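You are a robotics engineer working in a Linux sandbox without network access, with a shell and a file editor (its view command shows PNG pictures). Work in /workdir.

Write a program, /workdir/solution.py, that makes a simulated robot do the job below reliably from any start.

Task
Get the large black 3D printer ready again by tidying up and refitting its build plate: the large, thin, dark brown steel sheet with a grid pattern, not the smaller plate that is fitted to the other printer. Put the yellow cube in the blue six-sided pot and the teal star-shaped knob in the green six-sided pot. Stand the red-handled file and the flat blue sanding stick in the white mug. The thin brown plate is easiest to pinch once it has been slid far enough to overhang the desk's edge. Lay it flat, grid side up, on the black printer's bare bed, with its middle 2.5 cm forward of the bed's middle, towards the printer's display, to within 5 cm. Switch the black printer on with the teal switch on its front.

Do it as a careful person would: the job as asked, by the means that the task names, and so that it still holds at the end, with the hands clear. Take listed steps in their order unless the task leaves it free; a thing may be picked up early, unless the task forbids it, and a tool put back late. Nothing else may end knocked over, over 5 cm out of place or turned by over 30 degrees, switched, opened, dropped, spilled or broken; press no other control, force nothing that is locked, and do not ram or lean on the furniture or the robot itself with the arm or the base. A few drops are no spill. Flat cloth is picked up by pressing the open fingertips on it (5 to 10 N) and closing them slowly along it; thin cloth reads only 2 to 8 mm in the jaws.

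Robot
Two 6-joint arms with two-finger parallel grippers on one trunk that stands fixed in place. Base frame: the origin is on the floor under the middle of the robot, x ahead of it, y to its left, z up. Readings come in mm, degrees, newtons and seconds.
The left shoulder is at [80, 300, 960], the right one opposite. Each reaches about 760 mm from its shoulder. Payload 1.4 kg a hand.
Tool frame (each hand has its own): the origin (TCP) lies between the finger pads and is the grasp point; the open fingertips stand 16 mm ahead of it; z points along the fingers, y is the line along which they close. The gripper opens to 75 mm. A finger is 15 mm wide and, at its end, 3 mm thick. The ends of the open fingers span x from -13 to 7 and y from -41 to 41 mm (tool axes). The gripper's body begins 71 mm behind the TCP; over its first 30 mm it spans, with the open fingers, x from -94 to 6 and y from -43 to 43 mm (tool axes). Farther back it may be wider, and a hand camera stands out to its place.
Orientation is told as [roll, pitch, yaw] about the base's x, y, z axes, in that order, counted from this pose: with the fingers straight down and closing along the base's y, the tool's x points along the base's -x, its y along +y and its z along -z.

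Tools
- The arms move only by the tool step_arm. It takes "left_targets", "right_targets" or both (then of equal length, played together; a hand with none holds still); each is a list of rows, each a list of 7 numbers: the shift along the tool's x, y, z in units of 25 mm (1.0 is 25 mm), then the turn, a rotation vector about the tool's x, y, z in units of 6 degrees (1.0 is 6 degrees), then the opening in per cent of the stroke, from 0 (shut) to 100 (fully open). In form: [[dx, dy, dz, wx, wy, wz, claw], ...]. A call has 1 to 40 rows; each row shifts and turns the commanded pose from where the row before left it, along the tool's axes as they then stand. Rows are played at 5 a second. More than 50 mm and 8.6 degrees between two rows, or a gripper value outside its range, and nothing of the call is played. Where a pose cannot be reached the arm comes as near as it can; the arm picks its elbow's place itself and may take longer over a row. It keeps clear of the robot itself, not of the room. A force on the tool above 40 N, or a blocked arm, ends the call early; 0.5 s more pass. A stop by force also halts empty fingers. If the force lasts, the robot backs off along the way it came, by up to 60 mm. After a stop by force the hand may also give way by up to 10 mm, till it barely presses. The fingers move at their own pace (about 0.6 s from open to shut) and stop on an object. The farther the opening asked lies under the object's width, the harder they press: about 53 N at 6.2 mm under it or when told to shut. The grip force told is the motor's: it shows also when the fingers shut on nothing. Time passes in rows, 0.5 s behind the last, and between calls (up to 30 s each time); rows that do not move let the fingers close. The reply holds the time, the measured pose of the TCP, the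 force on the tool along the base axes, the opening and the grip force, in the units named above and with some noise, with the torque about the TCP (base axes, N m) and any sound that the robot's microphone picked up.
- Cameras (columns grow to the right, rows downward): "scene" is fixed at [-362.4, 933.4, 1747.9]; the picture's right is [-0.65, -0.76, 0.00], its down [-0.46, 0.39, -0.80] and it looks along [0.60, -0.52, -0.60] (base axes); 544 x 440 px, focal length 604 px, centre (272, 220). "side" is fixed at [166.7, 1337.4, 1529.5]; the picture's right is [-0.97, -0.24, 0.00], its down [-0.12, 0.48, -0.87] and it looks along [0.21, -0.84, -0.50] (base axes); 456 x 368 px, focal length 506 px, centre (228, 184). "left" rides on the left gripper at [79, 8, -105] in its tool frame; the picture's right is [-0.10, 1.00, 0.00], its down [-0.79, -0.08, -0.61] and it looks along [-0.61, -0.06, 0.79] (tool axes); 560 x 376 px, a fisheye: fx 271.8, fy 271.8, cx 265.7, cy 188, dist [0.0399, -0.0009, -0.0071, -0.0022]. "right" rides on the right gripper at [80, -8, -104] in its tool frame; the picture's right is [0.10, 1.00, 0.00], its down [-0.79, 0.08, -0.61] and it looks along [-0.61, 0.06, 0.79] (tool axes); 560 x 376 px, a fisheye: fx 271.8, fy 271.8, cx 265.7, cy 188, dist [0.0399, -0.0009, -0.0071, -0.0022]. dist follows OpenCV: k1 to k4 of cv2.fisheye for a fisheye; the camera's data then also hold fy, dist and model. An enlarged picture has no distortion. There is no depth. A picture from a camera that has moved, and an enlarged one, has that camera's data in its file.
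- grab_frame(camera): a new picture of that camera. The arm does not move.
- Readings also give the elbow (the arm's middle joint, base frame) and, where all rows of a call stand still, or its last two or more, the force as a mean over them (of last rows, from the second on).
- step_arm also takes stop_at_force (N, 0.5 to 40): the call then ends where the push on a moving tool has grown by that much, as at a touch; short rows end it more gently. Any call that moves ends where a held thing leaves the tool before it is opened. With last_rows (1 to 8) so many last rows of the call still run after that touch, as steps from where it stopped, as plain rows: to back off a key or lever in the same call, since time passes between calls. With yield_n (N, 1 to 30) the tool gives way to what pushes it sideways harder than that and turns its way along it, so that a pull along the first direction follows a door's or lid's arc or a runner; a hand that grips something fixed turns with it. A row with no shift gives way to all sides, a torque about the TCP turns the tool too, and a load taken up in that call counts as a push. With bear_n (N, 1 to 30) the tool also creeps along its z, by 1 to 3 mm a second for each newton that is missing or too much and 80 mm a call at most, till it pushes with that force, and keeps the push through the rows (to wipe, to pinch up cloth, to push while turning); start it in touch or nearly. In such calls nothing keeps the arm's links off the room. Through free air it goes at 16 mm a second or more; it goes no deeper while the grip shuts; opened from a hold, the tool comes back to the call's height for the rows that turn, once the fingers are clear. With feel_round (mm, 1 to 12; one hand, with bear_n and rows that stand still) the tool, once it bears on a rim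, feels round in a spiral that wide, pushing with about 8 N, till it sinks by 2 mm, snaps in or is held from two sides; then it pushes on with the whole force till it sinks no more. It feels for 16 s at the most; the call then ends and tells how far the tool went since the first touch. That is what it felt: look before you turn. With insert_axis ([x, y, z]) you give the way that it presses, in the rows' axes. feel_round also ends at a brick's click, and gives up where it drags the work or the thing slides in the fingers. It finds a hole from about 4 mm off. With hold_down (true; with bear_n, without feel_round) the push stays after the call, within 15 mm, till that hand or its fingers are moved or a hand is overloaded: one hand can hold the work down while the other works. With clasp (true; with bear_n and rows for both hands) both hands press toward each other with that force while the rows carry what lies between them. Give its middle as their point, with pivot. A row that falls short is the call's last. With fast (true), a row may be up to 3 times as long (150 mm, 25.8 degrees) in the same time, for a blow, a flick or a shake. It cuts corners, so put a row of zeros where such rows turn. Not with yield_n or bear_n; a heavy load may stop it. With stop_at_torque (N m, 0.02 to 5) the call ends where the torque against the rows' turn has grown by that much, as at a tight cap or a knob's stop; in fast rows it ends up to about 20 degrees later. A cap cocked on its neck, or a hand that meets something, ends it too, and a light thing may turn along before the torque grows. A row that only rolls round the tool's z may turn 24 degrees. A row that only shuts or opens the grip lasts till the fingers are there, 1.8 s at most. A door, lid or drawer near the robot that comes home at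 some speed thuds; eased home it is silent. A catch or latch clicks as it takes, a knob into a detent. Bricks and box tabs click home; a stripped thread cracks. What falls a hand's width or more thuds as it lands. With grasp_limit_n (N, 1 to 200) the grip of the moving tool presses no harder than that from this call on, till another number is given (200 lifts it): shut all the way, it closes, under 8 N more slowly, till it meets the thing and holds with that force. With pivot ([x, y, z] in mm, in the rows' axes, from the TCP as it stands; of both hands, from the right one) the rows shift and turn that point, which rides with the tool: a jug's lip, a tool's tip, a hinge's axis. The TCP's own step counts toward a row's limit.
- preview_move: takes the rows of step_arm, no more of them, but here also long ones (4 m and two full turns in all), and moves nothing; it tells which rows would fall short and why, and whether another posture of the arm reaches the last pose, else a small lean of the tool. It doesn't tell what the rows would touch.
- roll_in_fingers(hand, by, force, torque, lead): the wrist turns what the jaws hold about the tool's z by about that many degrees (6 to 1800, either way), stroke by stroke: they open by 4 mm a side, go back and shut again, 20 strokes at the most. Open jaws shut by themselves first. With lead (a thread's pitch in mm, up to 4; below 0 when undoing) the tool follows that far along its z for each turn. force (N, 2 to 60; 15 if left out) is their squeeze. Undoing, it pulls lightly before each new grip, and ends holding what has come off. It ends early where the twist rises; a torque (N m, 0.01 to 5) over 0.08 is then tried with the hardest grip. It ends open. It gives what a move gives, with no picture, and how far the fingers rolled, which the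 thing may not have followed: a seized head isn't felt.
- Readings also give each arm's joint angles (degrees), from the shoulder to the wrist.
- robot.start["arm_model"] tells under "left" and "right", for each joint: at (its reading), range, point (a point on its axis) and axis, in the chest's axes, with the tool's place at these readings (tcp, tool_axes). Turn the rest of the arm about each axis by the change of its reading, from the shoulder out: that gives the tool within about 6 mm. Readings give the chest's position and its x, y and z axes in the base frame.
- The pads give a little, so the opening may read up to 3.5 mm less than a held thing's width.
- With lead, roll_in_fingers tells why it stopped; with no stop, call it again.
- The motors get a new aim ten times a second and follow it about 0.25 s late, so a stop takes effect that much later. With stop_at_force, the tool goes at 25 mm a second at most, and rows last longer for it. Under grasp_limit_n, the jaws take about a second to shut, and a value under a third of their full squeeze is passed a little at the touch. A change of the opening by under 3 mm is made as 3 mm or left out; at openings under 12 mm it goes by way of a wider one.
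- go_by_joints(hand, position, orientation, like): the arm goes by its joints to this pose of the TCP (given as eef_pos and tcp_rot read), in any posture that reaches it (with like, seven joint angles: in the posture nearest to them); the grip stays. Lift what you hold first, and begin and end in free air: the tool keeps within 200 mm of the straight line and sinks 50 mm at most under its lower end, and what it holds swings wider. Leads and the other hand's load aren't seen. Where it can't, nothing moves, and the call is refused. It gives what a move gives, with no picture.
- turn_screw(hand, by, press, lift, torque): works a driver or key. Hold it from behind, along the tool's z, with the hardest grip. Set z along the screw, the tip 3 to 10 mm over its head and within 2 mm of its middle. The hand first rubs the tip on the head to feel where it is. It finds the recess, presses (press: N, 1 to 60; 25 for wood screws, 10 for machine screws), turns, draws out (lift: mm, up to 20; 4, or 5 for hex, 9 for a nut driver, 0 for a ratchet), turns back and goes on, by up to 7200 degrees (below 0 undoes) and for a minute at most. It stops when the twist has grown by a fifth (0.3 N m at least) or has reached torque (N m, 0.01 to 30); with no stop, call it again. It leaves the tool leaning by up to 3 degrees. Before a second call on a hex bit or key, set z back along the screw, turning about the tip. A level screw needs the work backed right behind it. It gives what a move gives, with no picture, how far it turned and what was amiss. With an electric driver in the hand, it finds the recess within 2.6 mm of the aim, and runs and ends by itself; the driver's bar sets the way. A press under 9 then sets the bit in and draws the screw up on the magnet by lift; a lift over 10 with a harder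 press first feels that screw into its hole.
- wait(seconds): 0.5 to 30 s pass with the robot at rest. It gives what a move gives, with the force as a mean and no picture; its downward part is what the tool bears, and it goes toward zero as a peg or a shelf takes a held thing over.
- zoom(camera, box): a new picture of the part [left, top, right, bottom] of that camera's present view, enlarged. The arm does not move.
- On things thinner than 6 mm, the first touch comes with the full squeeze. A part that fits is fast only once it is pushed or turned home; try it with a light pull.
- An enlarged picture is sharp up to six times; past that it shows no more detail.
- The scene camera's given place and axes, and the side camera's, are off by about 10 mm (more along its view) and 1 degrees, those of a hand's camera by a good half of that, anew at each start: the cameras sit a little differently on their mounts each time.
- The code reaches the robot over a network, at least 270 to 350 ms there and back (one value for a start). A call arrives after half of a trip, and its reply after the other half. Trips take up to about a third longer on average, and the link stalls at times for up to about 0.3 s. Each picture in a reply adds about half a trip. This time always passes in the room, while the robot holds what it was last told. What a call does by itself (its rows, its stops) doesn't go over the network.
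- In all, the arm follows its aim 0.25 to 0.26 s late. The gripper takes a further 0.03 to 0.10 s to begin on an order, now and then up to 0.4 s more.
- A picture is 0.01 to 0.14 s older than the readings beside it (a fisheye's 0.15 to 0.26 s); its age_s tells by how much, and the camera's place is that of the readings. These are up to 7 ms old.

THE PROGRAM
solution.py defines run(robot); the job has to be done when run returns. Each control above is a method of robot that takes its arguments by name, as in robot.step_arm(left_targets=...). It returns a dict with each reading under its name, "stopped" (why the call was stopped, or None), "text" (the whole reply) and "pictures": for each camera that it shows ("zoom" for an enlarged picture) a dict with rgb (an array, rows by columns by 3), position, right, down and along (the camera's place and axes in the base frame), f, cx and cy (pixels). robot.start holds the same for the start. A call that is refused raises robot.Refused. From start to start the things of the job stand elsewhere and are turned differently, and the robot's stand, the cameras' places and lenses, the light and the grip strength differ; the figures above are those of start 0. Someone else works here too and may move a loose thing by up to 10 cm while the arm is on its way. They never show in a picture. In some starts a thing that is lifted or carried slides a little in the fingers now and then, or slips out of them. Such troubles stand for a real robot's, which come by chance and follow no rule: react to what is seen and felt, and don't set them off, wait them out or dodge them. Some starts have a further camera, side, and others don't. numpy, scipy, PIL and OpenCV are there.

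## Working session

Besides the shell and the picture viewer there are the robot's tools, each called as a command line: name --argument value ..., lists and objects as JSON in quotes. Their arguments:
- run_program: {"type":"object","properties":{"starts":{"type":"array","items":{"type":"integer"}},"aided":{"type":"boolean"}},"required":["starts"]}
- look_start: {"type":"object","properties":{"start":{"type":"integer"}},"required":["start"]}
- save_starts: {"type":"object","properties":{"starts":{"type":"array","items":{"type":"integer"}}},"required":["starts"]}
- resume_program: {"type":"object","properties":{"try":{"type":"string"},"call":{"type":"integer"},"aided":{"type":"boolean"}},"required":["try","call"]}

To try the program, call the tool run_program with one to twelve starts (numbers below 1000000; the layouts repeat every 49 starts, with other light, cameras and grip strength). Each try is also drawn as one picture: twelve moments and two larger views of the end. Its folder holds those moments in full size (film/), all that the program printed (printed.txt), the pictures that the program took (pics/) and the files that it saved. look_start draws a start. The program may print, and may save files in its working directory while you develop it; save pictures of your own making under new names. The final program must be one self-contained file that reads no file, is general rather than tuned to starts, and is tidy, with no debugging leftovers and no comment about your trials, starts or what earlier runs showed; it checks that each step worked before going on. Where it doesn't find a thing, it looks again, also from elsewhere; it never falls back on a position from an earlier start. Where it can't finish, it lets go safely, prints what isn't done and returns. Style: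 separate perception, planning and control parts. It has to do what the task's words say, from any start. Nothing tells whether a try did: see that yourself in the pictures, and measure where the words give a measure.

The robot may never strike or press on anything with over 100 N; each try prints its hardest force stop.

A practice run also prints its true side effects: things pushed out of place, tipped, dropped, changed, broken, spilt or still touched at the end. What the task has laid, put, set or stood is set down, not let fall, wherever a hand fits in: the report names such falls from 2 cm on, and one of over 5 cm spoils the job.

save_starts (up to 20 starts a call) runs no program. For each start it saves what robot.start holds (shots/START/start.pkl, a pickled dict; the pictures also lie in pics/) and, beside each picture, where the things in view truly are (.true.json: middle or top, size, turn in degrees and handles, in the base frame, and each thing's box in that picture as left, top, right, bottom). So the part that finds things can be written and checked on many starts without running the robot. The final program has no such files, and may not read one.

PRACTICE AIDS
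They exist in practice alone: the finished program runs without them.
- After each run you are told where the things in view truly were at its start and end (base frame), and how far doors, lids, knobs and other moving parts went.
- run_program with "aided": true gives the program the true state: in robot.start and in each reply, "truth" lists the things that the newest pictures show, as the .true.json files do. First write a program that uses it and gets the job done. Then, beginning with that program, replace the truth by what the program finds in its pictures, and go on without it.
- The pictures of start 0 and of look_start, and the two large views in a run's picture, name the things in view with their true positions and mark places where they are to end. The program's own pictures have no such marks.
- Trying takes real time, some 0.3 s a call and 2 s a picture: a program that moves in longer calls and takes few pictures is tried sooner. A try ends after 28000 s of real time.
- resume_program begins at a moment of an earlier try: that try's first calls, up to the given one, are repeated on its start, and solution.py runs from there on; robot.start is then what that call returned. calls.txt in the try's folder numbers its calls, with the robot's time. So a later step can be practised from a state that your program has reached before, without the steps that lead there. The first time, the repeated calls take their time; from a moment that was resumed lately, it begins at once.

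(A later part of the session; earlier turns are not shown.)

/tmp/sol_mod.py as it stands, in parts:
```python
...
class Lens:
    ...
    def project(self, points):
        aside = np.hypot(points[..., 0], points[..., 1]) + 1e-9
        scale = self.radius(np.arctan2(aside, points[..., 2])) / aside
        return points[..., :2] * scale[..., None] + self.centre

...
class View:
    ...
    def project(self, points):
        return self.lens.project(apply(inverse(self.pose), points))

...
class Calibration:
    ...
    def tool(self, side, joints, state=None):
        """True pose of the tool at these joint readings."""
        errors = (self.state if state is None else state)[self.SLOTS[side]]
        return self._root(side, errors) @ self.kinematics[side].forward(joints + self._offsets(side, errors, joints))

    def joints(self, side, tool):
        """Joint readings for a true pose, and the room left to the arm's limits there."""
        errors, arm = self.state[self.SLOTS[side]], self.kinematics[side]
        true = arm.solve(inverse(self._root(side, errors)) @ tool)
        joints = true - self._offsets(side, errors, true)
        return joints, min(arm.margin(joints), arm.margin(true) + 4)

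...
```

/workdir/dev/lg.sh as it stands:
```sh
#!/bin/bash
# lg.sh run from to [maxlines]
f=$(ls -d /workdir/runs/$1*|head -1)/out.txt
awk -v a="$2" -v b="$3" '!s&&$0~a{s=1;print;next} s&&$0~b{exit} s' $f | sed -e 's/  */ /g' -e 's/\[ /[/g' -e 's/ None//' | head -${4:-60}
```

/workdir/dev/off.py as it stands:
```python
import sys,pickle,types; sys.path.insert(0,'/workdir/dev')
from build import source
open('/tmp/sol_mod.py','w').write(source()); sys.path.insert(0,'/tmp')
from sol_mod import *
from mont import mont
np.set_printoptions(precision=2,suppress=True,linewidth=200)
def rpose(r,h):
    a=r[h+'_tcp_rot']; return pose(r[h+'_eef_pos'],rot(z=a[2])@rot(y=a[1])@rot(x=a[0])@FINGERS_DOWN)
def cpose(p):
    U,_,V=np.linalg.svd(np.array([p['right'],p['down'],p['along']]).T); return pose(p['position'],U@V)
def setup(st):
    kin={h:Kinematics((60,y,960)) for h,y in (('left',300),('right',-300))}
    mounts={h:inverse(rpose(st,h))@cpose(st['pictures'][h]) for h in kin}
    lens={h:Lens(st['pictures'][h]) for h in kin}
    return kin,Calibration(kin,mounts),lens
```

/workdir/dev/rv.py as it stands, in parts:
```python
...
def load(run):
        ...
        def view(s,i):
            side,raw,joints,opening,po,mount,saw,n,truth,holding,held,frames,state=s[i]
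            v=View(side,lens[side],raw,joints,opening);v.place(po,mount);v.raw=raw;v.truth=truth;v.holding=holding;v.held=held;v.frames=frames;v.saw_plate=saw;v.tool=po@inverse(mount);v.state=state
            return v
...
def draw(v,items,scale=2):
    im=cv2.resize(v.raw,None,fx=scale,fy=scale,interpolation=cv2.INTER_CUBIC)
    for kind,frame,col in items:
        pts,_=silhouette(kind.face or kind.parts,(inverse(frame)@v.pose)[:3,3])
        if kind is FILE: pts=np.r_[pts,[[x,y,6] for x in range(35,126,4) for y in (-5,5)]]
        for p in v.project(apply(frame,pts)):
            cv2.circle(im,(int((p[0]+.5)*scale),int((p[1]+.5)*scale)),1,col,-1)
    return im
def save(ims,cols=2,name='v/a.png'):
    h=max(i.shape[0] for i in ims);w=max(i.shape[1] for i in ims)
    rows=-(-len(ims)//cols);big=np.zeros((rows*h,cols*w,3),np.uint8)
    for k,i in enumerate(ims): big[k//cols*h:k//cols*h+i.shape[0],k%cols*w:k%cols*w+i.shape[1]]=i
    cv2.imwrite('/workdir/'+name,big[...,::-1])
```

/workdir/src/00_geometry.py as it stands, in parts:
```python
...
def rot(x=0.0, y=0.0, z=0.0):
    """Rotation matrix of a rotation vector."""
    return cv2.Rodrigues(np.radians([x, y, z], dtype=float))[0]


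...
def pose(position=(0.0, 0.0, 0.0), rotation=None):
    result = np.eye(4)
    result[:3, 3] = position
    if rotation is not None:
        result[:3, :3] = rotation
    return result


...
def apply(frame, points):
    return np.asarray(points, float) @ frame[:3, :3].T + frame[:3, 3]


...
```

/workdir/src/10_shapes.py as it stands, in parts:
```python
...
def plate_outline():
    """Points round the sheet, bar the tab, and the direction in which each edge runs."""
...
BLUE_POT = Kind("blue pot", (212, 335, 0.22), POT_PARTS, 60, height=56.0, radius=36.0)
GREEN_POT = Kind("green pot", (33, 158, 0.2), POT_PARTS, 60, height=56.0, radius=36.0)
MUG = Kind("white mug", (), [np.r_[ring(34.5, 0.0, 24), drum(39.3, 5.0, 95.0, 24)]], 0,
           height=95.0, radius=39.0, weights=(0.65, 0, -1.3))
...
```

run_program --starts '[6,19,20,34,44,30]' --aided true

```text
start 6: the program ran to its end; ended at 282 s after 149 calls; force stops 0; side effects: none; picture: runs/014_start6/film.png
truly, at the start (base frame, mm): test cube middle [605.0, 222.0, 754.0], turned -90.0 degrees; printed plant pot middle [480.0, 347.0, 768.0], turned -75.0 degrees; printed star knob middle [605.0, 152.0, 753.0], turned -90.0 degrees; printed plant pot middle [548.0, 472.0, 768.0], turned 130.0 degrees; hand file middle [485.0, 167.0, 747.0], turned -90.0 degrees; mug middle [727.0, 446.0, 787.0], turned 7.0 degrees; sanding stick middle [540.0, 172.0, 745.0], turned -90.0 degrees; build plate middle [538.0, 142.0, 746.0], turned -90.0 degrees; portal printer bed compartment top [778.0, -340.0, 885.0], turned -90.0 degrees; portal printer power switch middle [505.0, -208.0, 794.0], slid to 0.0 (shut 0.0, open 14.0); portal printer print button middle [511.0, -395.0, 796.0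], slid to -0.0 (shut 0.0, open 3.0); portal printer heat button middle [511.0, -435.0, 796.0], slid to -0.0 (shut 0.0, open 3.0); portal printer level button middle [511.0, -475.0, 796.0], slid to -0.0 (shut 0.0, open 3.0); middle desk unit top drawer middle [628.0, 182.0, 627.0], slid to 0.0 (shut 0.0, open 400.0); portal printer bed middle [790.0, -340.0, 875.0], slid to -70.0 (shut -70.0, open 90.0); left desk unit top drawer middle [628.0, 550.0, 627.0], slid to 0.0 (shut 0.0, open 400.0)
truly, at the end (base frame, mm): test cube middle [481.0, 348.0, 756.0], turned -84.0 degrees; printed plant pot middle [480.0, 347.0, 768.0], turned -74.0 degrees; printed star knob middle [549.0, 473.0, 756.0], turned -52.0 degrees; printed plant pot middle [548.0, 472.0, 768.0], turned 130.0 degrees; hand file middle [705.0, 431.0, 814.0], turned 75.0 degrees; mug middle [727.0, 446.0, 787.0], turned 8.0 degrees; sanding stick middle [691.0, 451.0, 817.0], turned -171.0 degrees; build plate middle [751.0, -335.0, 893.0], turned -90.0 degrees; portal printer bed compartment top [775.0, -340.0, 885.0], turned -90.0 degrees; portal printer power switch middle [505.0, -222.0, 794.0], slid to 14.0 (shut 0.0, open 14.0); portal printer level button middle [511.0, -475.0, 796.0], slid to -0.0 (shut 0.0, open 3.0); portal printer heat button middle [511.0, -435.0, 796.0], slid to -0.0 (shut 0.0, open 3.0); portal printer print button middle [511.0, -395.0, 796.0], slid to -0.0 (shut 0.0, open 3.0); filament spool middle [575.0, -718.0, 858.0], turned -172.0 degrees; spool stand front roller middle [521.0, -726.0, 762.0], turned to 0.4 degrees (shut 0.0, open 360.0); spool stand middle [575.0, -718.0, 760.0], turned -82.0 degrees
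truly, parts that move: portal printer power switch slides from 0 (shut) to 14 (open) mm: 0 at the start, 0 to 14 on the way, 14 at the end; portal printer print button slides from 0 (shut) to 3 (open) mm: -0 at the start, -0 to -0 on the way, -0 at the end; portal printer heat button slides from 0 (shut) to 3 (open) mm: -0 at the start, -0 to -0 on the way, -0 at the end; portal printer level button slides from 0 (shut) to 3 (open) mm: -0 at the start, -0 to -0 on the way, -0 at the end; middle desk unit top drawer slides from 0 (shut) to 400 (open) mm: 0 at the start, 0 to 0 on the way, 0 at the end; portal printer bed slides from -70 (shut) to 90 (open) mm: -70 at the start, -70 to -66.8 on the way, -67.2 at the end; left desk unit top drawer slides from 0 (shut) to 400 (open) mm: 0 at the start, 0 to 0 on the way, 0 at the end; portal printer gantry slides from 0 (shut) to 250 (open) mm: 250 at the start, 250 to 250 on the way, 250 at the end
Trouble: the right arm was stopped: stopped in row 7 (right hand): the held thing left the tool; the commanded pose is now the measured one.
All done.
time 281.6

start 19: the program ran to its end; ended at 282 s after 142 calls; force stops 0; side effects: none; picture: runs/014_start19/film.png
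truly, at the start (base frame, mm): test cube middle [455.0, 181.0, 754.0], turned -90.0 degrees; printed plant pot middle [432.0, 307.0, 768.0], turned 80.0 degrees; printed star knob middle [455.0, 111.0, 753.0], turned -90.0 degrees; printed plant pot middle [465.0, 433.0, 768.0], turned -80.0 degrees; hand file middle [335.0, 126.0, 747.0], turned -90.0 degrees; mug middle [638.0, 427.0, 787.0], turned 22.0 degrees; sanding stick middle [390.0, 131.0, 745.0], turned -90.0 degrees; build plate middle [388.0, 101.0, 746.0], turned -90.0 degrees; portal printer bed compartment top [628.0, -490.0, 885.0], turned -90.0 degrees; portal printer power switch middle [355.0, -358.0, 794.0], slid to 0.0 (shut 0.0, open 14.0); portal printer print button middle [361.0, -545.0, 796.0], slid to -0.0 (shut 0.0, open 3.0); left desk unit top drawer middle [478.0, 400.0, 627.0], slid to 0.0 (shut 0.0, open 400.0); portal printer heat button middle [361.0, -585.0, 796.0], slid to -0.0 (shut 0.0, open 3.0); portal printer bed middle [640.0, -490.0, 875.0], slid to -70.0 (shut -70.0, open 90.0); portal printer level button middle [361.0, -625.0, 796.0], slid to -0.0 (shut 0.0, open 3.0); middle desk unit top drawer middle [478.0, 32.0, 627.0], slid to 0.0 (shut 0.0, open 400.0)
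truly, at the end (base frame, mm): test cube middle [438.0, 307.0, 756.0], turned -92.0 degrees; printed plant pot middle [432.0, 307.0, 768.0], turned 79.0 degrees; printed star knob middle [465.0, 433.0, 756.0], turned -48.0 degrees; printed plant pot middle [465.0, 433.0, 768.0], turned -81.0 degrees; hand file middle [614.0, 409.0, 814.0], turned 60.0 degrees; mug middle [638.0, 427.0, 787.0], turned 22.0 degrees; sanding stick middle [610.0, 433.0, 817.0], turned 28.0 degrees; build plate middle [601.0, -488.0, 891.0], turned -90.0 degrees; portal printer bed compartment top [628.0, -490.0, 885.0], turned -90.0 degrees; portal printer power switch middle [355.0, -372.0, 794.0], slid to 14.0 (shut 0.0, open 14.0); portal printer print button middle [361.0, -545.0, 796.0], slid to -0.0 (shut 0.0, open 3.0); portal printer heat button middle [361.0, -585.0, 796.0], slid to -0.0 (shut 0.0, open 3.0); portal printer level button middle [361.0, -625.0, 796.0], slid to -0.0 (shut 0.0, open 3.0); portal printer print head middle [549.0, -620.0, 1198.0], slid to 130.0 (shut -135.0, open 135.0); portal printer gantry middle [568.0, -507.0, 1195.0], slid to 250.0 (shut 0.0, open 250.0); filament spool middle [425.0, -868.0, 858.0], turned -172.0 degrees
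truly, parts that move: portal printer power switch slides from 0 (shut) to 14 (open) mm: 0 at the start, 0 to 14 on the way, 14 at the end; portal printer print button slides from 0 (shut) to 3 (open) mm: -0 at the start, -0 to -0 on the way, -0 at the end; left desk unit top drawer slides from 0 (shut) to 400 (open) mm: 0 at the start, 0 to 0 on the way, 0 at the end; portal printer heat button slides from 0 (shut) to 3 (open) mm: -0 at the start, -0 to -0 on the way, -0 at the end; portal printer bed slides from -70 (shut) to 90 (open) mm: -70 at the start, -70 to -70 on the way, -70 at the end; portal printer level button slides from 0 (shut) to 3 (open) mm: -0 at the start, -0 to -0 on the way, -0 at the end; middle desk unit top drawer slides from 0 (shut) to 400 (open) mm: 0 at the start, 0 to 0 on the way, 0 at the end; portal printer gantry slides from 0 (shut) to 250 (open) mm: 250 at the start, 250 to 250 on the way, 250 at the end
All done.
time 281.2

start 20: the program ran to its end; ended at 335 s after 172 calls; force stops 0; side effects: none; picture: runs/014_start20/film.png
truly, at the start (base frame, mm): test cube middle [605.0, 307.0, 754.0], turned -90.0 degrees; printed plant pot middle [456.0, 469.0, 768.0], turned -78.0 degrees; printed star knob middle [605.0, 237.0, 753.0], turned -90.0 degrees; printed plant pot middle [637.0, 532.0, 768.0], turned 34.0 degrees; hand file middle [485.0, 252.0, 747.0], turned -90.0 degrees; mug middle [766.0, 333.0, 787.0], turned 23.0 degrees; sanding stick middle [540.0, 257.0, 745.0], turned -90.0 degrees; build plate middle [538.0, 227.0, 746.0], turned -90.0 degrees; portal printer bed compartment top [778.0, -240.0, 885.0], turned -90.0 degrees; portal printer power switch middle [505.0, -108.0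, 794.0], slid to 0.0 (shut 0.0, open 14.0); portal printer print button middle [511.0, -295.0, 796.0], slid to -0.0 (shut 0.0, open 3.0); portal printer heat button middle [511.0, -335.0, 796.0], slid to -0.0 (shut 0.0, open 3.0); portal printer level button middle [511.0, -375.0, 796.0], slid to -0.0 (shut 0.0, open 3.0); filament spool middle [575.0, -618.0, 858.0], turned -172.0 degrees; spool stand front roller middle [521.0, -626.0, 762.0], turned to 0.4 degrees (shut 0.0, open 360.0); spool stand middle [575.0, -618.0, 760.0], turned -82.0 degrees
truly, at the end (base frame, mm): test cube middle [457.0, 472.0, 756.0], turned -63.0 degrees; printed plant pot middle [456.0, 470.0, 768.0], turned -77.0 degrees; printed star knob middle [632.0, 529.0, 756.0], turned -40.0 degrees; printed plant pot middle [632.0, 529.0, 768.0], turned 34.0 degrees; hand file middle [738.0, 319.0, 814.0], turned 34.0 degrees; mug middle [766.0, 333.0, 787.0], turned 23.0 degrees; sanding stick middle [750.0, 346.0, 817.0], turned 39.0 degrees; build plate middle [748.0, -220.0, 893.0], turned -92.0 degrees; portal printer bed compartment top [778.0, -240.0, 885.0], turned -90.0 degrees; filament spool middle [575.0, -618.0, 858.0], turned -172.0 degrees; spool stand front roller middle [521.0, -626.0, 762.0], turned to 0.4 degrees (shut 0.0, open 360.0); portal printer level button middle [511.0, -375.0, 796.0], slid to -0.0 (shut 0.0, open 3.0); portal printer heat button middle [511.0, -335.0, 796.0], slid to -0.0 (shut 0.0, open 3.0); portal printer print button middle [511.0, -295.0, 796.0], slid to -0.0 (shut 0.0, open 3.0); spool stand middle [575.0, -618.0, 760.0], turned -82.0 degrees
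truly, parts that move: portal printer power switch slides from 0 (shut) to 14 (open) mm: 0 at the start, 0 to 14 on the way, 14 at the end; portal printer print button slides from 0 (shut) to 3 (open) mm: -0 at the start, -0 to -0 on the way, -0 at the end; portal printer heat button slides from 0 (shut) to 3 (open) mm: -0 at the start, -0 to -0 on the way, -0 at the end; portal printer level button slides from 0 (shut) to 3 (open) mm: -0 at the start, -0 to -0 on the way, -0 at the end; spool stand front roller turns from 0 (shut) to 360 (open) degrees: 0.4 at the start, 0.4 to 0.4 on the way, 0.4 at the end; portal printer print head slides from -135 (shut) to 135 (open) mm: 130 at the start, 130 to 130 on the way, 130 at the end; portal printer gantry slides from 0 (shut) to 250 (open) mm: 250 at the start, 250 to 250 on the way, 250 at the end; middle desk unit top drawer slides from 0 (shut) to 400 (open) mm: 0 at the start, 0 to 0 on the way, 0 at the end
Trouble: the way is out of the left arm's reach.
Trouble: the right arm was stopped: stopped in row 7 (right hand): the held thing left the tool; the commanded pose is now the measured one.
All done.
time 334.6

start 34: the program ran to its end; ended at 269 s after 143 calls; force stops 0; side effects: none; picture: runs/014_start34/film.png
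truly, at the start (base frame, mm): test cube middle [605.0, 87.0, 754.0], turned -90.0 degrees; printed plant pot middle [460.0, 249.0, 768.0], turned 48.0 degrees; printed star knob middle [605.0, 17.0, 753.0], turned -90.0 degrees; printed plant pot middle [563.0, 324.0, 768.0], turned 90.0 degrees; hand file middle [485.0, 32.0, 747.0], turned -90.0 degrees; mug middle [726.0, 331.0, 787.0], turned -158.0 degrees; sanding stick middle [540.0, 37.0, 745.0], turned -90.0 degrees; build plate middle [538.0, 7.0, 746.0], turned -90.0 degrees; portal printer bed compartment top [778.0, -340.0, 885.0], turned -90.0 degrees; portal printer power switch middle [505.0, -208.0, 794.0], slid to 0.0 (shut 0.0, open 14.0); portal printer heat button middle [511.0, -435.0, 796.0], slid to -0.0 (shut 0.0, open 3.0); portal printer level button middle [511.0, -475.0, 796.0], slid to -0.0 (shut 0.0, open 3.0); middle desk unit top drawer middle [628.0, 182.0, 627.0], slid to 0.0 (shut 0.0, open 400.0); portal printer bed middle [790.0, -340.0, 875.0], slid to -70.0 (shut -70.0, open 90.0); left desk unit top drawer middle [628.0, 550.0, 627.0], slid to 0.0 (shut 0.0, open 400.0); middle desk unit fourth drawer middle [628.0, 182.0, 525.0], slid to 0.0 (shut 0.0, open 400.0)
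truly, at the end (base frame, mm): test cube middle [456.0, 249.0, 756.0], turned -73.0 degrees; printed plant pot middle [459.0, 249.0, 768.0], turned 48.0 degrees; printed star knob middle [567.0, 326.0, 756.0], turned -54.0 degrees; printed plant pot middle [568.0, 325.0, 768.0], turned 96.0 degrees; hand file middle [730.0, 346.0, 815.0], turned -51.0 degrees; mug middle [726.0, 331.0, 787.0], turned -158.0 degrees; sanding stick middle [724.0, 330.0, 817.0], turned -137.0 degrees; build plate middle [746.0, -341.0, 891.0], turned -90.0 degrees; portal printer bed compartment top [778.0, -340.0, 885.0], turned -90.0 degrees; portal printer power switch middle [505.0, -222.0, 794.0], slid to 14.0 (shut 0.0, open 14.0); portal printer level button middle [511.0, -475.0, 796.0], slid to -0.0 (shut 0.0, open 3.0); portal printer heat button middle [511.0, -435.0, 796.0], slid to -0.0 (shut 0.0, open 3.0); portal printer print button middle [511.0, -395.0, 796.0], slid to -0.0 (shut 0.0, open 3.0); filament spool middle [575.0, -718.0, 858.0], turned -172.0 degrees; spool stand front roller middle [521.0, -726.0, 762.0], turned to 0.4 degrees (shut 0.0, open 360.0); spool stand middle [575.0, -718.0, 760.0], turned -82.0 degrees
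truly, parts that move: portal printer power switch slides from 0 (shut) to 14 (open) mm: 0 at the start, 0 to 14 on the way, 14 at the end; portal printer heat button slides from 0 (shut) to 3 (open) mm: -0 at the start, -0 to -0 on the way, -0 at the end; portal printer level button slides from 0 (shut) to 3 (open) mm: -0 at the start, -0 to -0 on the way, -0 at the end; middle desk unit top drawer slides from 0 (shut) to 400 (open) mm: 0 at the start, 0 to 0 on the way, 0 at the end; portal printer bed slides from -70 (shut) to 90 (open) mm: -70 at the start, -70 to -69.8 on the way, -70 at the end; left desk unit top drawer slides from 0 (shut) to 400 (open) mm: 0 at the start, 0 to 0 on the way, 0 at the end; middle desk unit fourth drawer slides from 0 (shut) to 400 (open) mm: 0 at the start, 0 to 0 on the way, 0 at the end; portal printer gantry slides from 0 (shut) to 250 (open) mm: 250 at the start, 250 to 250 on the way, 250 at the end
All done.
time 268.8

start 44: the program ran to its end; ended at 140 s after 80 calls; force stops 0; side effects: star knob is still touched; picture: runs/014_start44/film.png
truly, at the start (base frame, mm): test cube middle [638.0, 210.0, 754.0], turned -90.0 degrees; printed plant pot middle [589.0, 387.0, 768.0], turned 56.0 degrees; printed star knob middle [638.0, 140.0, 753.0], turned -90.0 degrees; printed plant pot middle [710.0, 441.0, 768.0], turned 92.0 degrees; hand file middle [518.0, 155.0, 747.0], turned -90.0 degrees; mug middle [849.0, 283.0, 787.0], turned 16.0 degrees; sanding stick middle [573.0, 160.0, 745.0], turned -90.0 degrees; build plate middle [571.0, 130.0, 746.0], turned -90.0 degrees; portal printer bed compartment top [778.0, -290.0, 885.0], turned -90.0 degrees; portal printer power switch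 middle [505.0, -158.0, 794.0], slid to 0.0 (shut 0.0, open 14.0); portal printer print button middle [511.0, -345.0, 796.0], slid to -0.0 (shut 0.0, open 3.0); portal printer heat button middle [511.0, -385.0, 796.0], slid to -0.0 (shut 0.0, open 3.0); middle desk unit top drawer middle [628.0, 232.0, 627.0], slid to 0.0 (shut 0.0, open 400.0); portal printer bed middle [790.0, -290.0, 875.0], slid to -70.0 (shut -70.0, open 90.0); filament spool middle [575.0, -668.0, 858.0], turned -172.0 degrees; spool stand front roller middle [521.0, -676.0, 762.0], turned to 0.4 degrees (shut 0.0, open 360.0)
truly, at the end (base frame, mm): test cube middle [586.0, 384.0, 756.0], turned -110.0 degrees; printed plant pot middle [588.0, 387.0, 768.0], turned 56.0 degrees; printed star knob middle [684.0, 435.0, 817.0], turned -81.0 degrees; printed plant pot middle [710.0, 441.0, 768.0], turned 92.0 degrees; hand file middle [518.0, 155.0, 747.0], turned -90.0 degrees; mug middle [849.0, 283.0, 787.0], turned 16.0 degrees; sanding stick middle [573.0, 160.0, 745.0], turned -90.0 degrees; build plate middle [571.0, 130.0, 746.0], turned -90.0 degrees; portal printer bed compartment top [778.0, -290.0, 885.0], turned -90.0 degrees; portal printer power switch middle [505.0, -172.0, 794.0], slid to 14.0 (shut 0.0, open 14.0); middle desk unit top drawer middle [628.0, 232.0, 627.0], slid to 0.0 (shut 0.0, open 400.0); portal printer level button middle [511.0, -425.0, 796.0], slid to -0.0 (shut 0.0, open 3.0); portal printer heat button middle [511.0, -385.0, 796.0], slid to -0.0 (shut 0.0, open 3.0); filament spool middle [575.0, -668.0, 858.0], turned -172.0 degrees; portal printer print button middle [511.0, -345.0, 796.0], slid to -0.0 (shut 0.0, open 3.0); middle desk unit fourth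 drawer middle [628.0, 232.0, 525.0], slid to 0.0 (shut 0.0, open 400.0)
truly, parts that move: portal printer power switch slides from 0 (shut) to 14 (open) mm: 0 at the start, 0 to 14 on the way, 14 at the end; portal printer print button slides from 0 (shut) to 3 (open) mm: -0 at the start, -0 to -0 on the way, -0 at the end; portal printer heat button slides from 0 (shut) to 3 (open) mm: -0 at the start, -0 to -0 on the way, -0 at the end; middle desk unit top drawer slides from 0 (shut) to 400 (open) mm: 0 at the start, 0 to 0 on the way, 0 at the end; portal printer bed slides from -70 (shut) to 90 (open) mm: -70 at the start, -70 to -70 on the way, -70 at the end; spool stand front roller turns from 0 (shut) to 360 (open) degrees: 0.4 at the start, 0.4 to 0.4 on the way, 0.4 at the end; portal printer gantry slides from 0 (shut) to 250 (open) mm: 250 at the start, 250 to 250 on the way, 250 at the end; portal printer print head slides from -135 (shut) to 135 (open) mm: 130 at the start, 130 to 130 on the way, 130 at the end
Trouble: the left hand cannot get at the green pot.
Trouble: the left arm was stopped: stopped in row 12 (left hand): the arm was blocked; the commanded pose is now the measured one.
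Trouble while letting go: the way is out of the left arm's reach.
Trouble: the way is out of the left arm's reach.
Trouble while letting go: the way is out of the left arm's reach.
Trouble: the way is out of the left arm's reach.
Trouble while letting go: the way is out of the left arm's reach.
Trouble: the way is out of the left arm's reach.
Trouble while letting go: the way is out of the left arm's reach.
Trouble: the way is out of the left arm's reach.
Trouble while letting go: the way is out of the left arm's reach.
Trouble: the way is out of the left arm's reach.
Trouble while letting go: the way is out of the left arm's reach.
Trouble: the way is out of the left arm's reach.
Trouble while letting go: the way is out of the left arm's reach.
Trouble: the way is out of the left arm's reach.
Trouble while letting go: the way is out of the left arm's reach.
Trouble: the way is out of the left arm's reach.
Trouble while letting go: the way is out of the left arm's reach.
Trouble: the way is out of the left arm's reach.
Trouble while letting go: the way is out of the left arm's reach.
Not done: the teal knob is not in the green pot; the file is not in the white mug; the sanding stick is not in the white mug; the plate is not in its place on the bed.
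time 138.8

start 30: the program ran to its end; ended at 270 s after 141 calls; force stops 0; side effects: none; picture: runs/014_start30/film.png
truly, at the start (base frame, mm): test cube middle [555.0, 171.0, 754.0], turned -90.0 degrees; printed plant pot middle [453.0, 423.0, 768.0], turned -63.0 degrees; printed star knob middle [555.0, 101.0, 753.0], turned -90.0 degrees; printed plant pot middle [599.0, 380.0, 768.0], turned -75.0 degrees; hand file middle [435.0, 116.0, 747.0], turned -90.0 degrees; mug middle [803.0, 340.0, 787.0], turned 73.0 degrees; sanding stick middle [490.0, 121.0, 745.0], turned -90.0 degrees; build plate middle [488.0, 91.0, 746.0], turned -90.0 degrees; portal printer bed compartment top [728.0, -240.0, 885.0], turned -90.0 degrees; portal printer power switch middle [455.0, -108.0, 794.0], slid to 0.0 (shut 0.0, open 14.0); portal printer print button middle [461.0, -295.0, 796.0], slid to -0.0 (shut 0.0, open 3.0); portal printer heat button middle [461.0, -335.0, 796.0], slid to -0.0 (shut 0.0, open 3.0); portal printer level button middle [461.0, -375.0, 796.0], slid to -0.0 (shut 0.0, open 3.0); middle desk unit top drawer middle [578.0, 282.0, 627.0], slid to 0.0 (shut 0.0, open 400.0); filament spool middle [525.0, -618.0, 858.0], turned -172.0 degrees; portal printer bed middle [740.0, -240.0, 875.0], slid to -70.0 (shut -70.0, open 90.0)
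truly, at the end (base frame, mm): test cube middle [449.0, 420.0, 756.0], turned -70.0 degrees; printed plant pot middle [453.0, 423.0, 768.0], turned -63.0 degrees; printed star knob middle [599.0, 380.0, 756.0], turned -64.0 degrees; printed plant pot middle [599.0, 380.0, 768.0], turned -75.0 degrees; hand file middle [797.0, 310.0, 817.0], turned 91.0 degrees; mug middle [803.0, 340.0, 787.0], turned 73.0 degrees; sanding stick middle [770.0, 319.0, 817.0], turned 1.0 degrees; build plate middle [702.0, -240.0, 891.0], turned -90.0 degrees; portal printer bed compartment top [728.0, -240.0, 885.0], turned -90.0 degrees; portal printer power switch middle [455.0, -122.0, 794.0], slid to 14.0 (shut 0.0, open 14.0); filament spool middle [525.0, -618.0, 858.0], turned -172.0 degrees; spool stand front roller middle [471.0, -626.0, 762.0], turned to 0.4 degrees (shut 0.0, open 360.0); portal printer level button middle [461.0, -375.0, 796.0], slid to -0.0 (shut 0.0, open 3.0); portal printer heat button middle [461.0, -335.0, 796.0], slid to -0.0 (shut 0.0, open 3.0); spool stand middle [525.0, -618.0, 760.0], turned -82.0 degrees; portal printer print button middle [461.0, -295.0, 796.0], slid to -0.0 (shut 0.0, open 3.0)
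truly, parts that move: portal printer power switch slides from 0 (shut) to 14 (open) mm: 0 at the start, 0 to 14 on the way, 14 at the end; portal printer print button slides from 0 (shut) to 3 (open) mm: -0 at the start, -0 to -0 on the way, -0 at the end; portal printer heat button slides from 0 (shut) to 3 (open) mm: -0 at the start, -0 to -0 on the way, -0 at the end; portal printer level button slides from 0 (shut) to 3 (open) mm: -0 at the start, -0 to -0 on the way, -0 at the end; middle desk unit top drawer slides from 0 (shut) to 400 (open) mm: 0 at the start, 0 to 0 on the way, 0 at the end; portal printer bed slides from -70 (shut) to 90 (open) mm: -70 at the start, -70 to -70 on the way, -70 at the end; portal printer print head slides from -135 (shut) to 135 (open) mm: 130 at the start, 130 to 130 on the way, 130 at the end; portal printer gantry slides from 0 (shut) to 250 (open) mm: 250 at the start, 250 to 250 on the way, 250 at the end
All done.
time 269.8
```

```bash
cd /workdir; python3 dev/sm.py 014 | cut -c1-170; dev/lg.sh 014_start44 "pick teal" "pick file" 34 | cut -c1-180
```

```text
014_start6 281.6
    36.9 pick yellow cube: test cube [648, 253, 754] -85 0 [741, 766]
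    95.0 pick file: hand file [482, 167, 747] -91 0 [741, 753]
    242.7 seat_plate: portal printer bed [787, -340, 875] -66.8
    242.7 STOP stopped in row 7 (right hand): the held thing left the tool; the commanded pose is now the measured one
    242.7 ! the right arm was stopped: stopped in row 7 (right hand): the held thing left the tool; the commanded pose i
    254.2 seat_plate: portal printer bed [788, -340, 875] -67.2
014_start19 281.2
    45.0 pick yellow cube: test cube [457, 178, 755] -91 0 [743, 768]
    94.9 pick file: hand file [338, 126, 747] -90 2 [741, 754]
    142.6 slip stand_in_mug sanding stick d[-6. -6. -2.] tilt+0
014_start20 334.6
    82.0 slip put_in_pot teal knob d[-11.  -5. -12.] tilt+0
    82.0 ! the way is out of the left arm's reach
    86.0 slip put_in_pot teal knob d[14.  7. 12.] tilt+0
    96.2 inside False
    120.2 put_in_pot teal knob: printed plant pot4 [634, 530, 768] 34 0 [740, 796]
    122.5 put_in_pot teal knob: printed plant pot4 [632, 529, 768] 34 0 [740, 796]
    196.7 slip stand_in_mug sanding stick d[ 6.  3. -0.] tilt+0
    292.8 seat_plate: portal printer bed [790, -240, 875] -69.3
    292.8 STOP stopped in row 7 (right hand): the held thing left the tool; the commanded pose is now the measured one
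    292.8 ! the right arm was stopped: stopped in row 7 (right hand): the held thing left the tool; the commanded pose i
    305.4 seat_plate: portal printer bed [790, -240, 875] -69.5
014_start30 269.8
    43.9 pick yellow cube: test cube [554, 168, 754] -90 0 [741, 767]
    69.0 pick teal knob: printed star knob [553, 101, 753] -90 0 [741, 765]
014_start34 268.8
    74.1 put_in_pot teal knob: printed plant pot11 [565, 324, 768] 90 0 [740, 796]
    234.3 seat_plate: portal printer bed [790, -340, 875] -69.8
    242.0 seat_plate: portal printer bed [790, -340, 875] -70
014_start44 138.8
    49.9 slip put_in_pot yellow cube d[ 7.  3. 10.] tilt+0
    53.4 slip put_in_pot yellow cube d[ -5.  -2. -11.] tilt+0
    77.5 slip put_in_pot teal knob d[ 8.  1. 27.] tilt+0
    80.2 slip put_in_pot teal knob d[-39. -19. -70.] tilt+0
    83.4 slip put_in_pot teal knob d[28. 16. 39.] tilt+0
    83.4 ! the left hand cannot get at the green pot
    96.8 inside False
    115.3 STOP stopped in row 12 (left hand): the arm was blocked; the commanded pose is now the measured one
    115.3 ! the left arm was stopped: stopped in row 12 (left hand): the arm was blocked; the commanded pose is now the 
    115.3 ! the way is out of the left arm's reach
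 61.7 #37 pick teal knob
 65.4 #38 tr l [619 155 813] F [-1 1 3] w 37.0 q [-14 51 78 14 -1 -1]
 65.4 #39 look 13 plate True [605.6 133.1 0.3]
 65.4 #39 find teal knob 0.89 [660.6 143.2 741. ] -19
 70.9 #42 st l [652 144 769] F [-8 2 1] w 37.0 err [-0.7 -1.6 -0.7] 0.4
 72.2 #43 grip (0,) l [652 143 769] F [-4 0 1] w 13.9
 74.2 #44 st l [616 157 804] F [6 -2 -2] w 13.9 | d [-21.5 -3.5 -0.7] foot 775.0 err [-1.4 1.1 -6.3] 0.6
 74.2 #44 put_in_pot teal knob
 77.5 #45 tr l [716 458 860] F [7 2 1] w 13.9 | d [-13.1 -2.3 26.5] foot 855.0 q [17 73 31 32 -19 15]
 77.5 #46 look 14 plate False [605.6 133.1 0.3]
 77.5 #46 locate green pot
 80.2 #47 tr l [637 545 859] F [-4 -2 -2] w 13.9 | d [-51.7 -21.2 -43.5] foot 787.0 q [25 58 56 27 -9 8]
 80.2 #48 look 15 plate False [605.6 133.1 0.3]
 83.4 #49 tr l [544 490 953] F [-7 -1 -4] w 13.9 | d [-24.2 -5.7 -4.1] foot 912.0 q [20 50 40 73 11 -27]
 83.4 #50 look 16 plate False [605.6 133.1 0.3]
 83.4 #50 find green pot 0.98 [737.7 447.9 740. ] 2
 83.4 #50 ! the left hand cannot get at the green pot
 83.4 #50 let_go left
 87.4 #51 tr l [622 155 804] F [-5 1 1] w 13.9 | d [-20.6 -1.3 -0.4] foot 775.0 q [-14 53 76 15 -3 0]
 89.0 #52 st l [639 149 790] F [-6 1 0] w 13.9 | d [-21.4 -1.1 0.4] foot 762.0 err [1.2 -0.6 2.4] 0.2
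 90.7 #53 st l [653 146 772] F [-9 3 1] w 13.9 | d [-22. -1.7 0.3] foot 744.0 err [0.5 0.4 0.8] 0.2
 91.7 #54 TRUTH printed star knob [639.0, 142.0, 753.0] -89.0 0 [741.0, 765.0]
 91.7 #54 grip (28.9,) l [655 146 773] F [-6 2 1] w 29.0
 94.0 #55 st l [630 154 818] F [6 -1 -1] w 29.0 err [0.9 0.8 -4.8] 0.3
 94.0 #55 locate green pot
 96.8 #56 tr l [651 426 873] F [-1 -1 -3] w 0.0 q [12 51 65 25 -1 -1]
 96.8 #57 look 17 plate True [605.3 133.3 0.3]
 96.8 #57 find green pot 0.94 [731.3 445.2 739.9] 1
 96.8 #57 inside False
 96.8 #57 locate teal knob
 100.2 #58 tr l [593 158 869] F [5 -1 0] w 0.0 q [-15 46 71 34 -1 -1]
 100.2 #59 look 18 plate True [604.9 133.3 0.2]
 100.2 #59 find teal knob 1.00 [661. 145.2 741. ] -17
 100.2 #59 pick teal knob
```

```bash
cd /workdir; cat > /tmp/a.py <<'EOF'
import sys;sys.path.insert(0,'/workdir/dev')
from rv import *
L=load('014_start44');ims=[]
for i in (14,15,16,17):
    v=L.view(i)
    im=draw(v,[(k,v.frames[k.name],(0,255,0)) for k in (GREEN_POT,BLUE_POT,MUG)],1)
    pl=pose((*v.state[40:42],740),rot(z=v.state[42]))
    for p in v.project(apply(pl,plate_outline()[0])): cv2.circle(im,(int(p[0]),int(p[1])),1,(255,255,0),-1)
    ims.append(im);print(i,v.joints,v.tool[:3,3],v.state[:20])
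save(ims,2)
J=pickle.load(open('/workdir/runs/014_start44/joints.pkl','rb'))
for j in J:
    if j['n'] in (45,47,49,56): print(j['n'],j['path'][-1],j['aim'],j['q'])
EOF
python3 /tmp/a.py;  dev/lg.sh 014_start44 "100.2 .59 +pick teal" "pick file" 18 | cut -c1-180
```

```text
14 [ 17.09  71.76  31.89  31.01 -19.48  14.8 ] [716.92 458.97 864.14] [-0.16  0.2  -0.09 -5.73  1.01  0.49 -6.   -8.44  0.27  0.28 -0.31  0.27  0.02  0.06 -0.02 -3.98  1.13  5.69  0.21 -0.31]
15 [24.56 57.82 56.59 27.34 -9.16  7.53] [632.17 543.43 854.15] [-0.16  0.2  -0.09 -5.73  1.01  0.49 -6.   -8.44  0.27  0.28 -0.31  0.27  0.02  0.06 -0.02 -3.98  1.13  5.69  0.21 -0.31]
16 [ 19.76  50.5   39.68  73.2   10.5  -26.75] [544.17 489.85 953.15] [-0.16  0.2  -0.09 -5.73  1.01  0.49 -6.   -8.44  0.27  0.28 -0.31  0.27  0.02  0.06 -0.02 -3.98  1.13  5.69  0.21 -0.31]
17 [11.93 50.79 65.43 24.84 -0.57 -1.27] [648.49 423.64 872.39] [-0.16  0.11  0.01 -5.84  1.05  0.5  -5.99 -8.41  0.22  0.26 -0.32  0.27  0.02  0.08  0.08 -3.97  1.11  5.69  0.16 -0.38]
45 [ 16.89  71.87  33.49  30.44 -19.58  14.57] [ 17.06  72.37  33.01  30.15 -19.91  14.86] [ 17.05  72.65  30.66  31.95 -19.42  14.75]
47 [24.61 58.49 53.42 29.04 -9.12  7.62] [24.78 57.99 53.9  28.75 -8.79  7.33] [24.52 58.04 55.61 26.94 -9.13  7.51]
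49 [ 19.86  50.22  40.11  72.79  10.46 -26.52] [ 19.69  49.72  39.63  73.08  10.79 -26.81] [ 19.7   50.45  39.81  73.08  10.61 -26.83]
56 [11.94 50.14 66.14 24.09 -0.73 -0.96] [12.11 49.64 65.66 24.38 -0.4  -1.25] [11.91 50.96 65.11 25.   -0.54 -1.32]
 100.2 #59 pick teal knob
 102.6 #60 tr l [618 156 812] F [3 0 2] w 37.0 q [-14 51 78 14 -1 -1]
 102.6 #61 look 19 plate True [605. 133.4 0.2]
 102.6 #61 find teal knob 0.93 [660.9 145.6 741. ] -17
 108.2 #64 st l [653 146 769] F [-12 3 3] w 37.0 err [-0.2 -1.7 -0.3] 0.6
 109.4 #65 grip (0,) l [654 146 771] F [0 0 1] w 13.9
 111.6 #66 st l [618 157 804] F [10 -3 -3] w 13.9 | d [-21.3 -3.7 -0.1] foot 773.0 err [0.5 0.5 -6.5] 0.5
 111.6 #66 put_in_pot teal knob
 115.3 #67 STOP stopped in row 12 (left hand): the arm was blocked; the commanded pose is now the measured one
 115.3 #67 ! the left arm was stopped: stopped in row 12 (left hand): the arm was blocked; the commanded pose is now the measured one
 115.3 #67 let_go left
 115.3 #67 ! the way is out of the left arm's reach
 115.3 #67 locate green pot
 115.3 #67 ! the way is out of the left arm's reach
 115.3 #67 let_go left
 115.3 #67 ! the way is out of the left arm's reach
 115.3 #67 locate green pot
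 115.3 #67 ! the way is out of the left arm's reach
```

View /workdir/v/a.png

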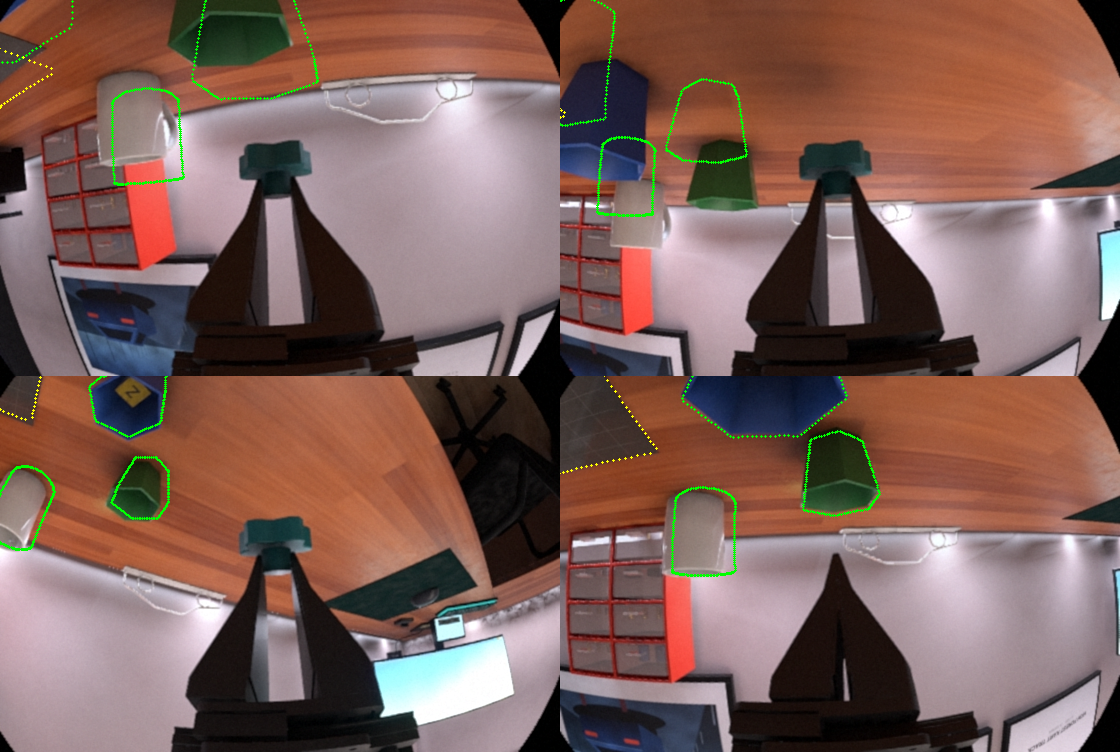

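```bash
cd /workdir; cat > solution.py <<'EOF'
import numpy as np
def show(r,tag):
    k=[t['centre'] for t in r.get('truth',[]) if 'knob' in t['name']]
    print(tag,round(r['time'],2),r['left_joint angles'],r['left_eef_pos'],k,{n:p.get('age_s') for n,p in r.get('pictures',{}).items()})
def run(robot):
    show(robot.start,'s')
    for i in range(5): show(robot.grab_frame(camera='left'),'g')
    for i in range(2):
        show(robot.wait(seconds=0.6+0.13*i),'w');show(robot.grab_frame(camera='left'),'g')
EOF
```

```text
(no output)
```

resume_program --try "014_start44" --call 47 --aided true

```text
start 44: the program crashed; ended at 81 s after 1 calls; force stops 0; side effects: star knob is still touched; picture: runs/015_start44/film.png
truly, at the start (base frame, mm): test cube middle [638.0, 210.0, 754.0], turned -90.0 degrees; printed plant pot middle [589.0, 387.0, 768.0], turned 56.0 degrees; printed star knob middle [638.0, 140.0, 753.0], turned -90.0 degrees; printed plant pot middle [710.0, 441.0, 768.0], turned 92.0 degrees; hand file middle [518.0, 155.0, 747.0], turned -90.0 degrees; mug middle [849.0, 283.0, 787.0], turned 16.0 degrees; sanding stick middle [573.0, 160.0, 745.0], turned -90.0 degrees; build plate middle [571.0, 130.0, 746.0], turned -90.0 degrees; portal printer bed compartment top [778.0, -290.0, 885.0], turned -90.0 degrees; portal printer power switch middle [505.0, -158.0, 794.0], slid to 0.0 (shut 0.0, open 14.0); portal printer print button middle [511.0, -345.0, 796.0], slid to -0.0 (shut 0.0, open 3.0); portal printer heat button middle [511.0, -385.0, 796.0], slid to -0.0 (shut 0.0, open 3.0); middle desk unit top drawer middle [628.0, 232.0, 627.0], slid to 0.0 (shut 0.0, open 400.0); portal printer bed middle [790.0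, -290.0, 875.0], slid to -70.0 (shut -70.0, open 90.0); filament spool middle [575.0, -668.0, 858.0], turned -172.0 degrees; spool stand front roller middle [521.0, -676.0, 762.0], turned to 0.4 degrees (shut 0.0, open 360.0)
truly, at the end (base frame, mm): test cube middle [586.0, 384.0, 756.0], turned -110.0 degrees; printed plant pot middle [588.0, 387.0, 768.0], turned 56.0 degrees; printed star knob middle [609.0, 532.0, 820.0], turned -60.0 degrees; printed plant pot middle [710.0, 441.0, 768.0], turned 92.0 degrees; hand file middle [518.0, 155.0, 747.0], turned -90.0 degrees; mug middle [849.0, 283.0, 787.0], turned 16.0 degrees; sanding stick middle [573.0, 160.0, 745.0], turned -90.0 degrees; build plate middle [571.0, 130.0, 746.0], turned -90.0 degrees; portal printer bed compartment top [778.0, -290.0, 885.0], turned -90.0 degrees; portal printer power switch middle [505.0, -158.0, 794.0], slid to 0.0 (shut 0.0, open 14.0); portal printer level button middle [511.0, -425.0, 796.0], slid to -0.0 (shut 0.0, open 3.0); portal printer heat button middle [511.0, -385.0, 796.0], slid to -0.0 (shut 0.0, open 3.0); middle desk unit top drawer middle [628.0, 232.0, 627.0], slid to 0.0 (shut 0.0, open 400.0); portal printer print button middle [511.0, -345.0, 796.0], slid to -0.0 (shut 0.0, open 3.0); filament spool middle [575.0, -668.0, 858.0], turned -172.0 degrees; spool stand front roller middle [521.0, -676.0, 762.0], turned to 0.4 degrees (shut 0.0, open 360.0)
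truly, parts that move: portal printer power switch slides from 0 (shut) to 14 (open) mm: 0 at the start, 0 to 0 on the way, 0 at the end; portal printer print button slides from 0 (shut) to 3 (open) mm: -0 at the start, -0 to -0 on the way, -0 at the end; portal printer heat button slides from 0 (shut) to 3 (open) mm: -0 at the start, -0 to -0 on the way, -0 at the end; middle desk unit top drawer slides from 0 (shut) to 400 (open) mm: 0 at the start, 0 to 0 on the way, 0 at the end; portal printer bed slides from -70 (shut) to 90 (open) mm: -70 at the start, -70 to -70 on the way, -70 at the end; spool stand front roller turns from 0 (shut) to 360 (open) degrees: 0.4 at the start, 0.4 to 0.4 on the way, 0.4 at the end; portal printer gantry slides from 0 (shut) to 250 (open) mm: 250 at the start, 250 to 250 on the way, 250 at the end; portal printer print head slides from -135 (shut) to 135 (open) mm: 130 at the start, 130 to 130 on the way, 130 at the end
s 80.2 [-24.5, 58.0, 0.0, 55.7, 26.8, 80.9, -7.5] [623.9, 534.5, 843.4] [[594.0, 526.0, 800.0]] {}
Traceback (most recent call last):
  File "solution.py", line 7, in run
    for i in range(5): show(robot.grab_frame(camera='left'),'g')
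                       ~~~~^^^^^^^^^^^^^^^^^^^^^^^^^^^^^^^^^^^^^
  File "solution.py", line 4, in show
    print(tag,round(r['time'],2),r['left_joint angles'],r['left_eef_pos'],k,{n:p.get('age_s') for n,p in r.get('pictures',{}).items()})
                    ~^^^^^^^^
KeyError: 'time'
```

```bash
cd /workdir; cat > solution.py <<'EOF'
import numpy as np
def show(r,tag):
    k=[t['centre'] for t in r.get('truth',[]) if 'knob' in t['name']]
    print(tag,r.get('time'),r.get('left_joint angles'),r.get('left_eef_pos'),k,{n:(p.get('age_s'),np.round(p['position'])) for n,p in r.get('pictures',{}).items()})
def run(robot):
    show(robot.start,'s')
    for i in range(7): show(robot.grab_frame(camera='left'),'g')
    for i in range(2):
        show(robot.wait(seconds=0.6+0.13*i),'w');show(robot.grab_frame(camera='left'),'g')
EOF
```

```text
(no output)
```

resume_program --try "014_start44" --call 47 --aided true

```text
start 44: the program ran to its end; ended at 88 s after 11 calls; force stops 0; side effects: star knob is still touched; picture: runs/016_start44/film.png
truly, at the start (base frame, mm): test cube middle [638.0, 210.0, 754.0], turned -90.0 degrees; printed plant pot middle [589.0, 387.0, 768.0], turned 56.0 degrees; printed star knob middle [638.0, 140.0, 753.0], turned -90.0 degrees; printed plant pot middle [710.0, 441.0, 768.0], turned 92.0 degrees; hand file middle [518.0, 155.0, 747.0], turned -90.0 degrees; mug middle [849.0, 283.0, 787.0], turned 16.0 degrees; sanding stick middle [573.0, 160.0, 745.0], turned -90.0 degrees; build plate middle [571.0, 130.0, 746.0], turned -90.0 degrees; portal printer bed compartment top [778.0, -290.0, 885.0], turned -90.0 degrees; portal printer power switch middle [505.0, -158.0, 794.0], slid to 0.0 (shut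 0.0, open 14.0); portal printer print button middle [511.0, -345.0, 796.0], slid to -0.0 (shut 0.0, open 3.0); portal printer heat button middle [511.0, -385.0, 796.0], slid to -0.0 (shut 0.0, open 3.0); middle desk unit top drawer middle [628.0, 232.0, 627.0], slid to 0.0 (shut 0.0, open 400.0); portal printer bed middle [790.0, -290.0, 875.0], slid to -70.0 (shut -70.0, open 90.0); filament spool middle [575.0, -668.0, 858.0], turned -172.0 degrees; spool stand front roller middle [521.0, -676.0, 762.0], turned to 0.4 degrees (shut 0.0, open 360.0)
truly, at the end (base frame, mm): test cube middle [586.0, 384.0, 756.0], turned -110.0 degrees; printed plant pot middle [588.0, 387.0, 768.0], turned 56.0 degrees; printed star knob middle [622.0, 539.0, 839.0], turned -60.0 degrees; printed plant pot middle [710.0, 441.0, 768.0], turned 92.0 degrees; hand file middle [518.0, 155.0, 747.0], turned -90.0 degrees; mug middle [849.0, 283.0, 787.0], turned 16.0 degrees; sanding stick middle [573.0, 160.0, 745.0], turned -90.0 degrees; build plate middle [571.0, 130.0, 746.0], turned -90.0 degrees; portal printer bed compartment top [778.0, -290.0, 885.0], turned -90.0 degrees; portal printer power switch middle [505.0, -158.0, 794.0], slid to 0.0 (shut 0.0, open 14.0); portal printer level button middle [511.0, -425.0, 796.0], slid to -0.0 (shut 0.0, open 3.0); portal printer heat button middle [511.0, -385.0, 796.0], slid to -0.0 (shut 0.0, open 3.0); portal printer print button middle [511.0, -345.0, 796.0], slid to -0.0 (shut 0.0, open 3.0); filament spool middle [575.0, -668.0, 858.0], turned -172.0 degrees; middle desk unit top drawer middle [628.0, 232.0, 627.0], slid to 0.0 (shut 0.0, open 400.0); spool stand front roller middle [521.0, -676.0, 762.0], turned to 0.4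 degrees (shut 0.0, open 360.0)
truly, parts that move: portal printer power switch slides from 0 (shut) to 14 (open) mm: 0 at the start, 0 to 0 on the way, 0 at the end; portal printer print button slides from 0 (shut) to 3 (open) mm: -0 at the start, -0 to -0 on the way, -0 at the end; portal printer heat button slides from 0 (shut) to 3 (open) mm: -0 at the start, -0 to -0 on the way, -0 at the end; middle desk unit top drawer slides from 0 (shut) to 400 (open) mm: 0 at the start, 0 to 0 on the way, 0 at the end; portal printer bed slides from -70 (shut) to 90 (open) mm: -70 at the start, -70 to -70 on the way, -70 at the end; spool stand front roller turns from 0 (shut) to 360 (open) degrees: 0.4 at the start, 0.4 to 0.4 on the way, 0.4 at the end; portal printer level button slides from 0 (shut) to 3 (open) mm: -0 at the start, -0 to -0 on the way, -0 at the end
s 80.2 [-24.5, 58.0, 0.0, 55.7, 26.8, 80.9, -7.5] [623.9, 534.5, 843.4] [[594.0, 526.0, 800.0]] {}
g None None None [[599.0, 528.0, 807.0]] {'left': (0.189, array([493., 513., 869.]))}
g None None None [[614.0, 535.0, 826.0]] {'left': (0.198, array([493., 514., 869.]))}
g None None None [[622.0, 538.0, 838.0]] {'left': (0.208, array([495., 514., 871.]))}
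g None None None [[622.0, 538.0, 838.0]] {'left': (0.194, array([495., 514., 872.]))}
g None None None [[622.0, 538.0, 838.0]] {'left': (0.213, array([495., 514., 872.]))}
g None None None [[622.0, 538.0, 838.0]] {'left': (0.189, array([495., 514., 872.]))}
g None None None [[622.0, 538.0, 838.0]] {'left': (0.198, array([495., 514., 872.]))}
w 85.2 [-24.5, 58.0, 0.0, 55.7, 27.4, 80.9, -7.5] [622.0, 533.9, 842.7] [[622.0, 539.0, 838.0]] {}
g None None None [[622.0, 539.0, 838.0]] {'left': (0.212, array([495., 515., 872.]))}
w 87.2 [-24.6, 58.0, 0.0, 55.7, 27.4, 80.9, -7.5] [622.1, 534.1, 843.0] [[622.0, 539.0, 839.0]] {}
g None None None [[622.0, 539.0, 839.0]] {'left': (0.192, array([495., 515., 872.]))}
```

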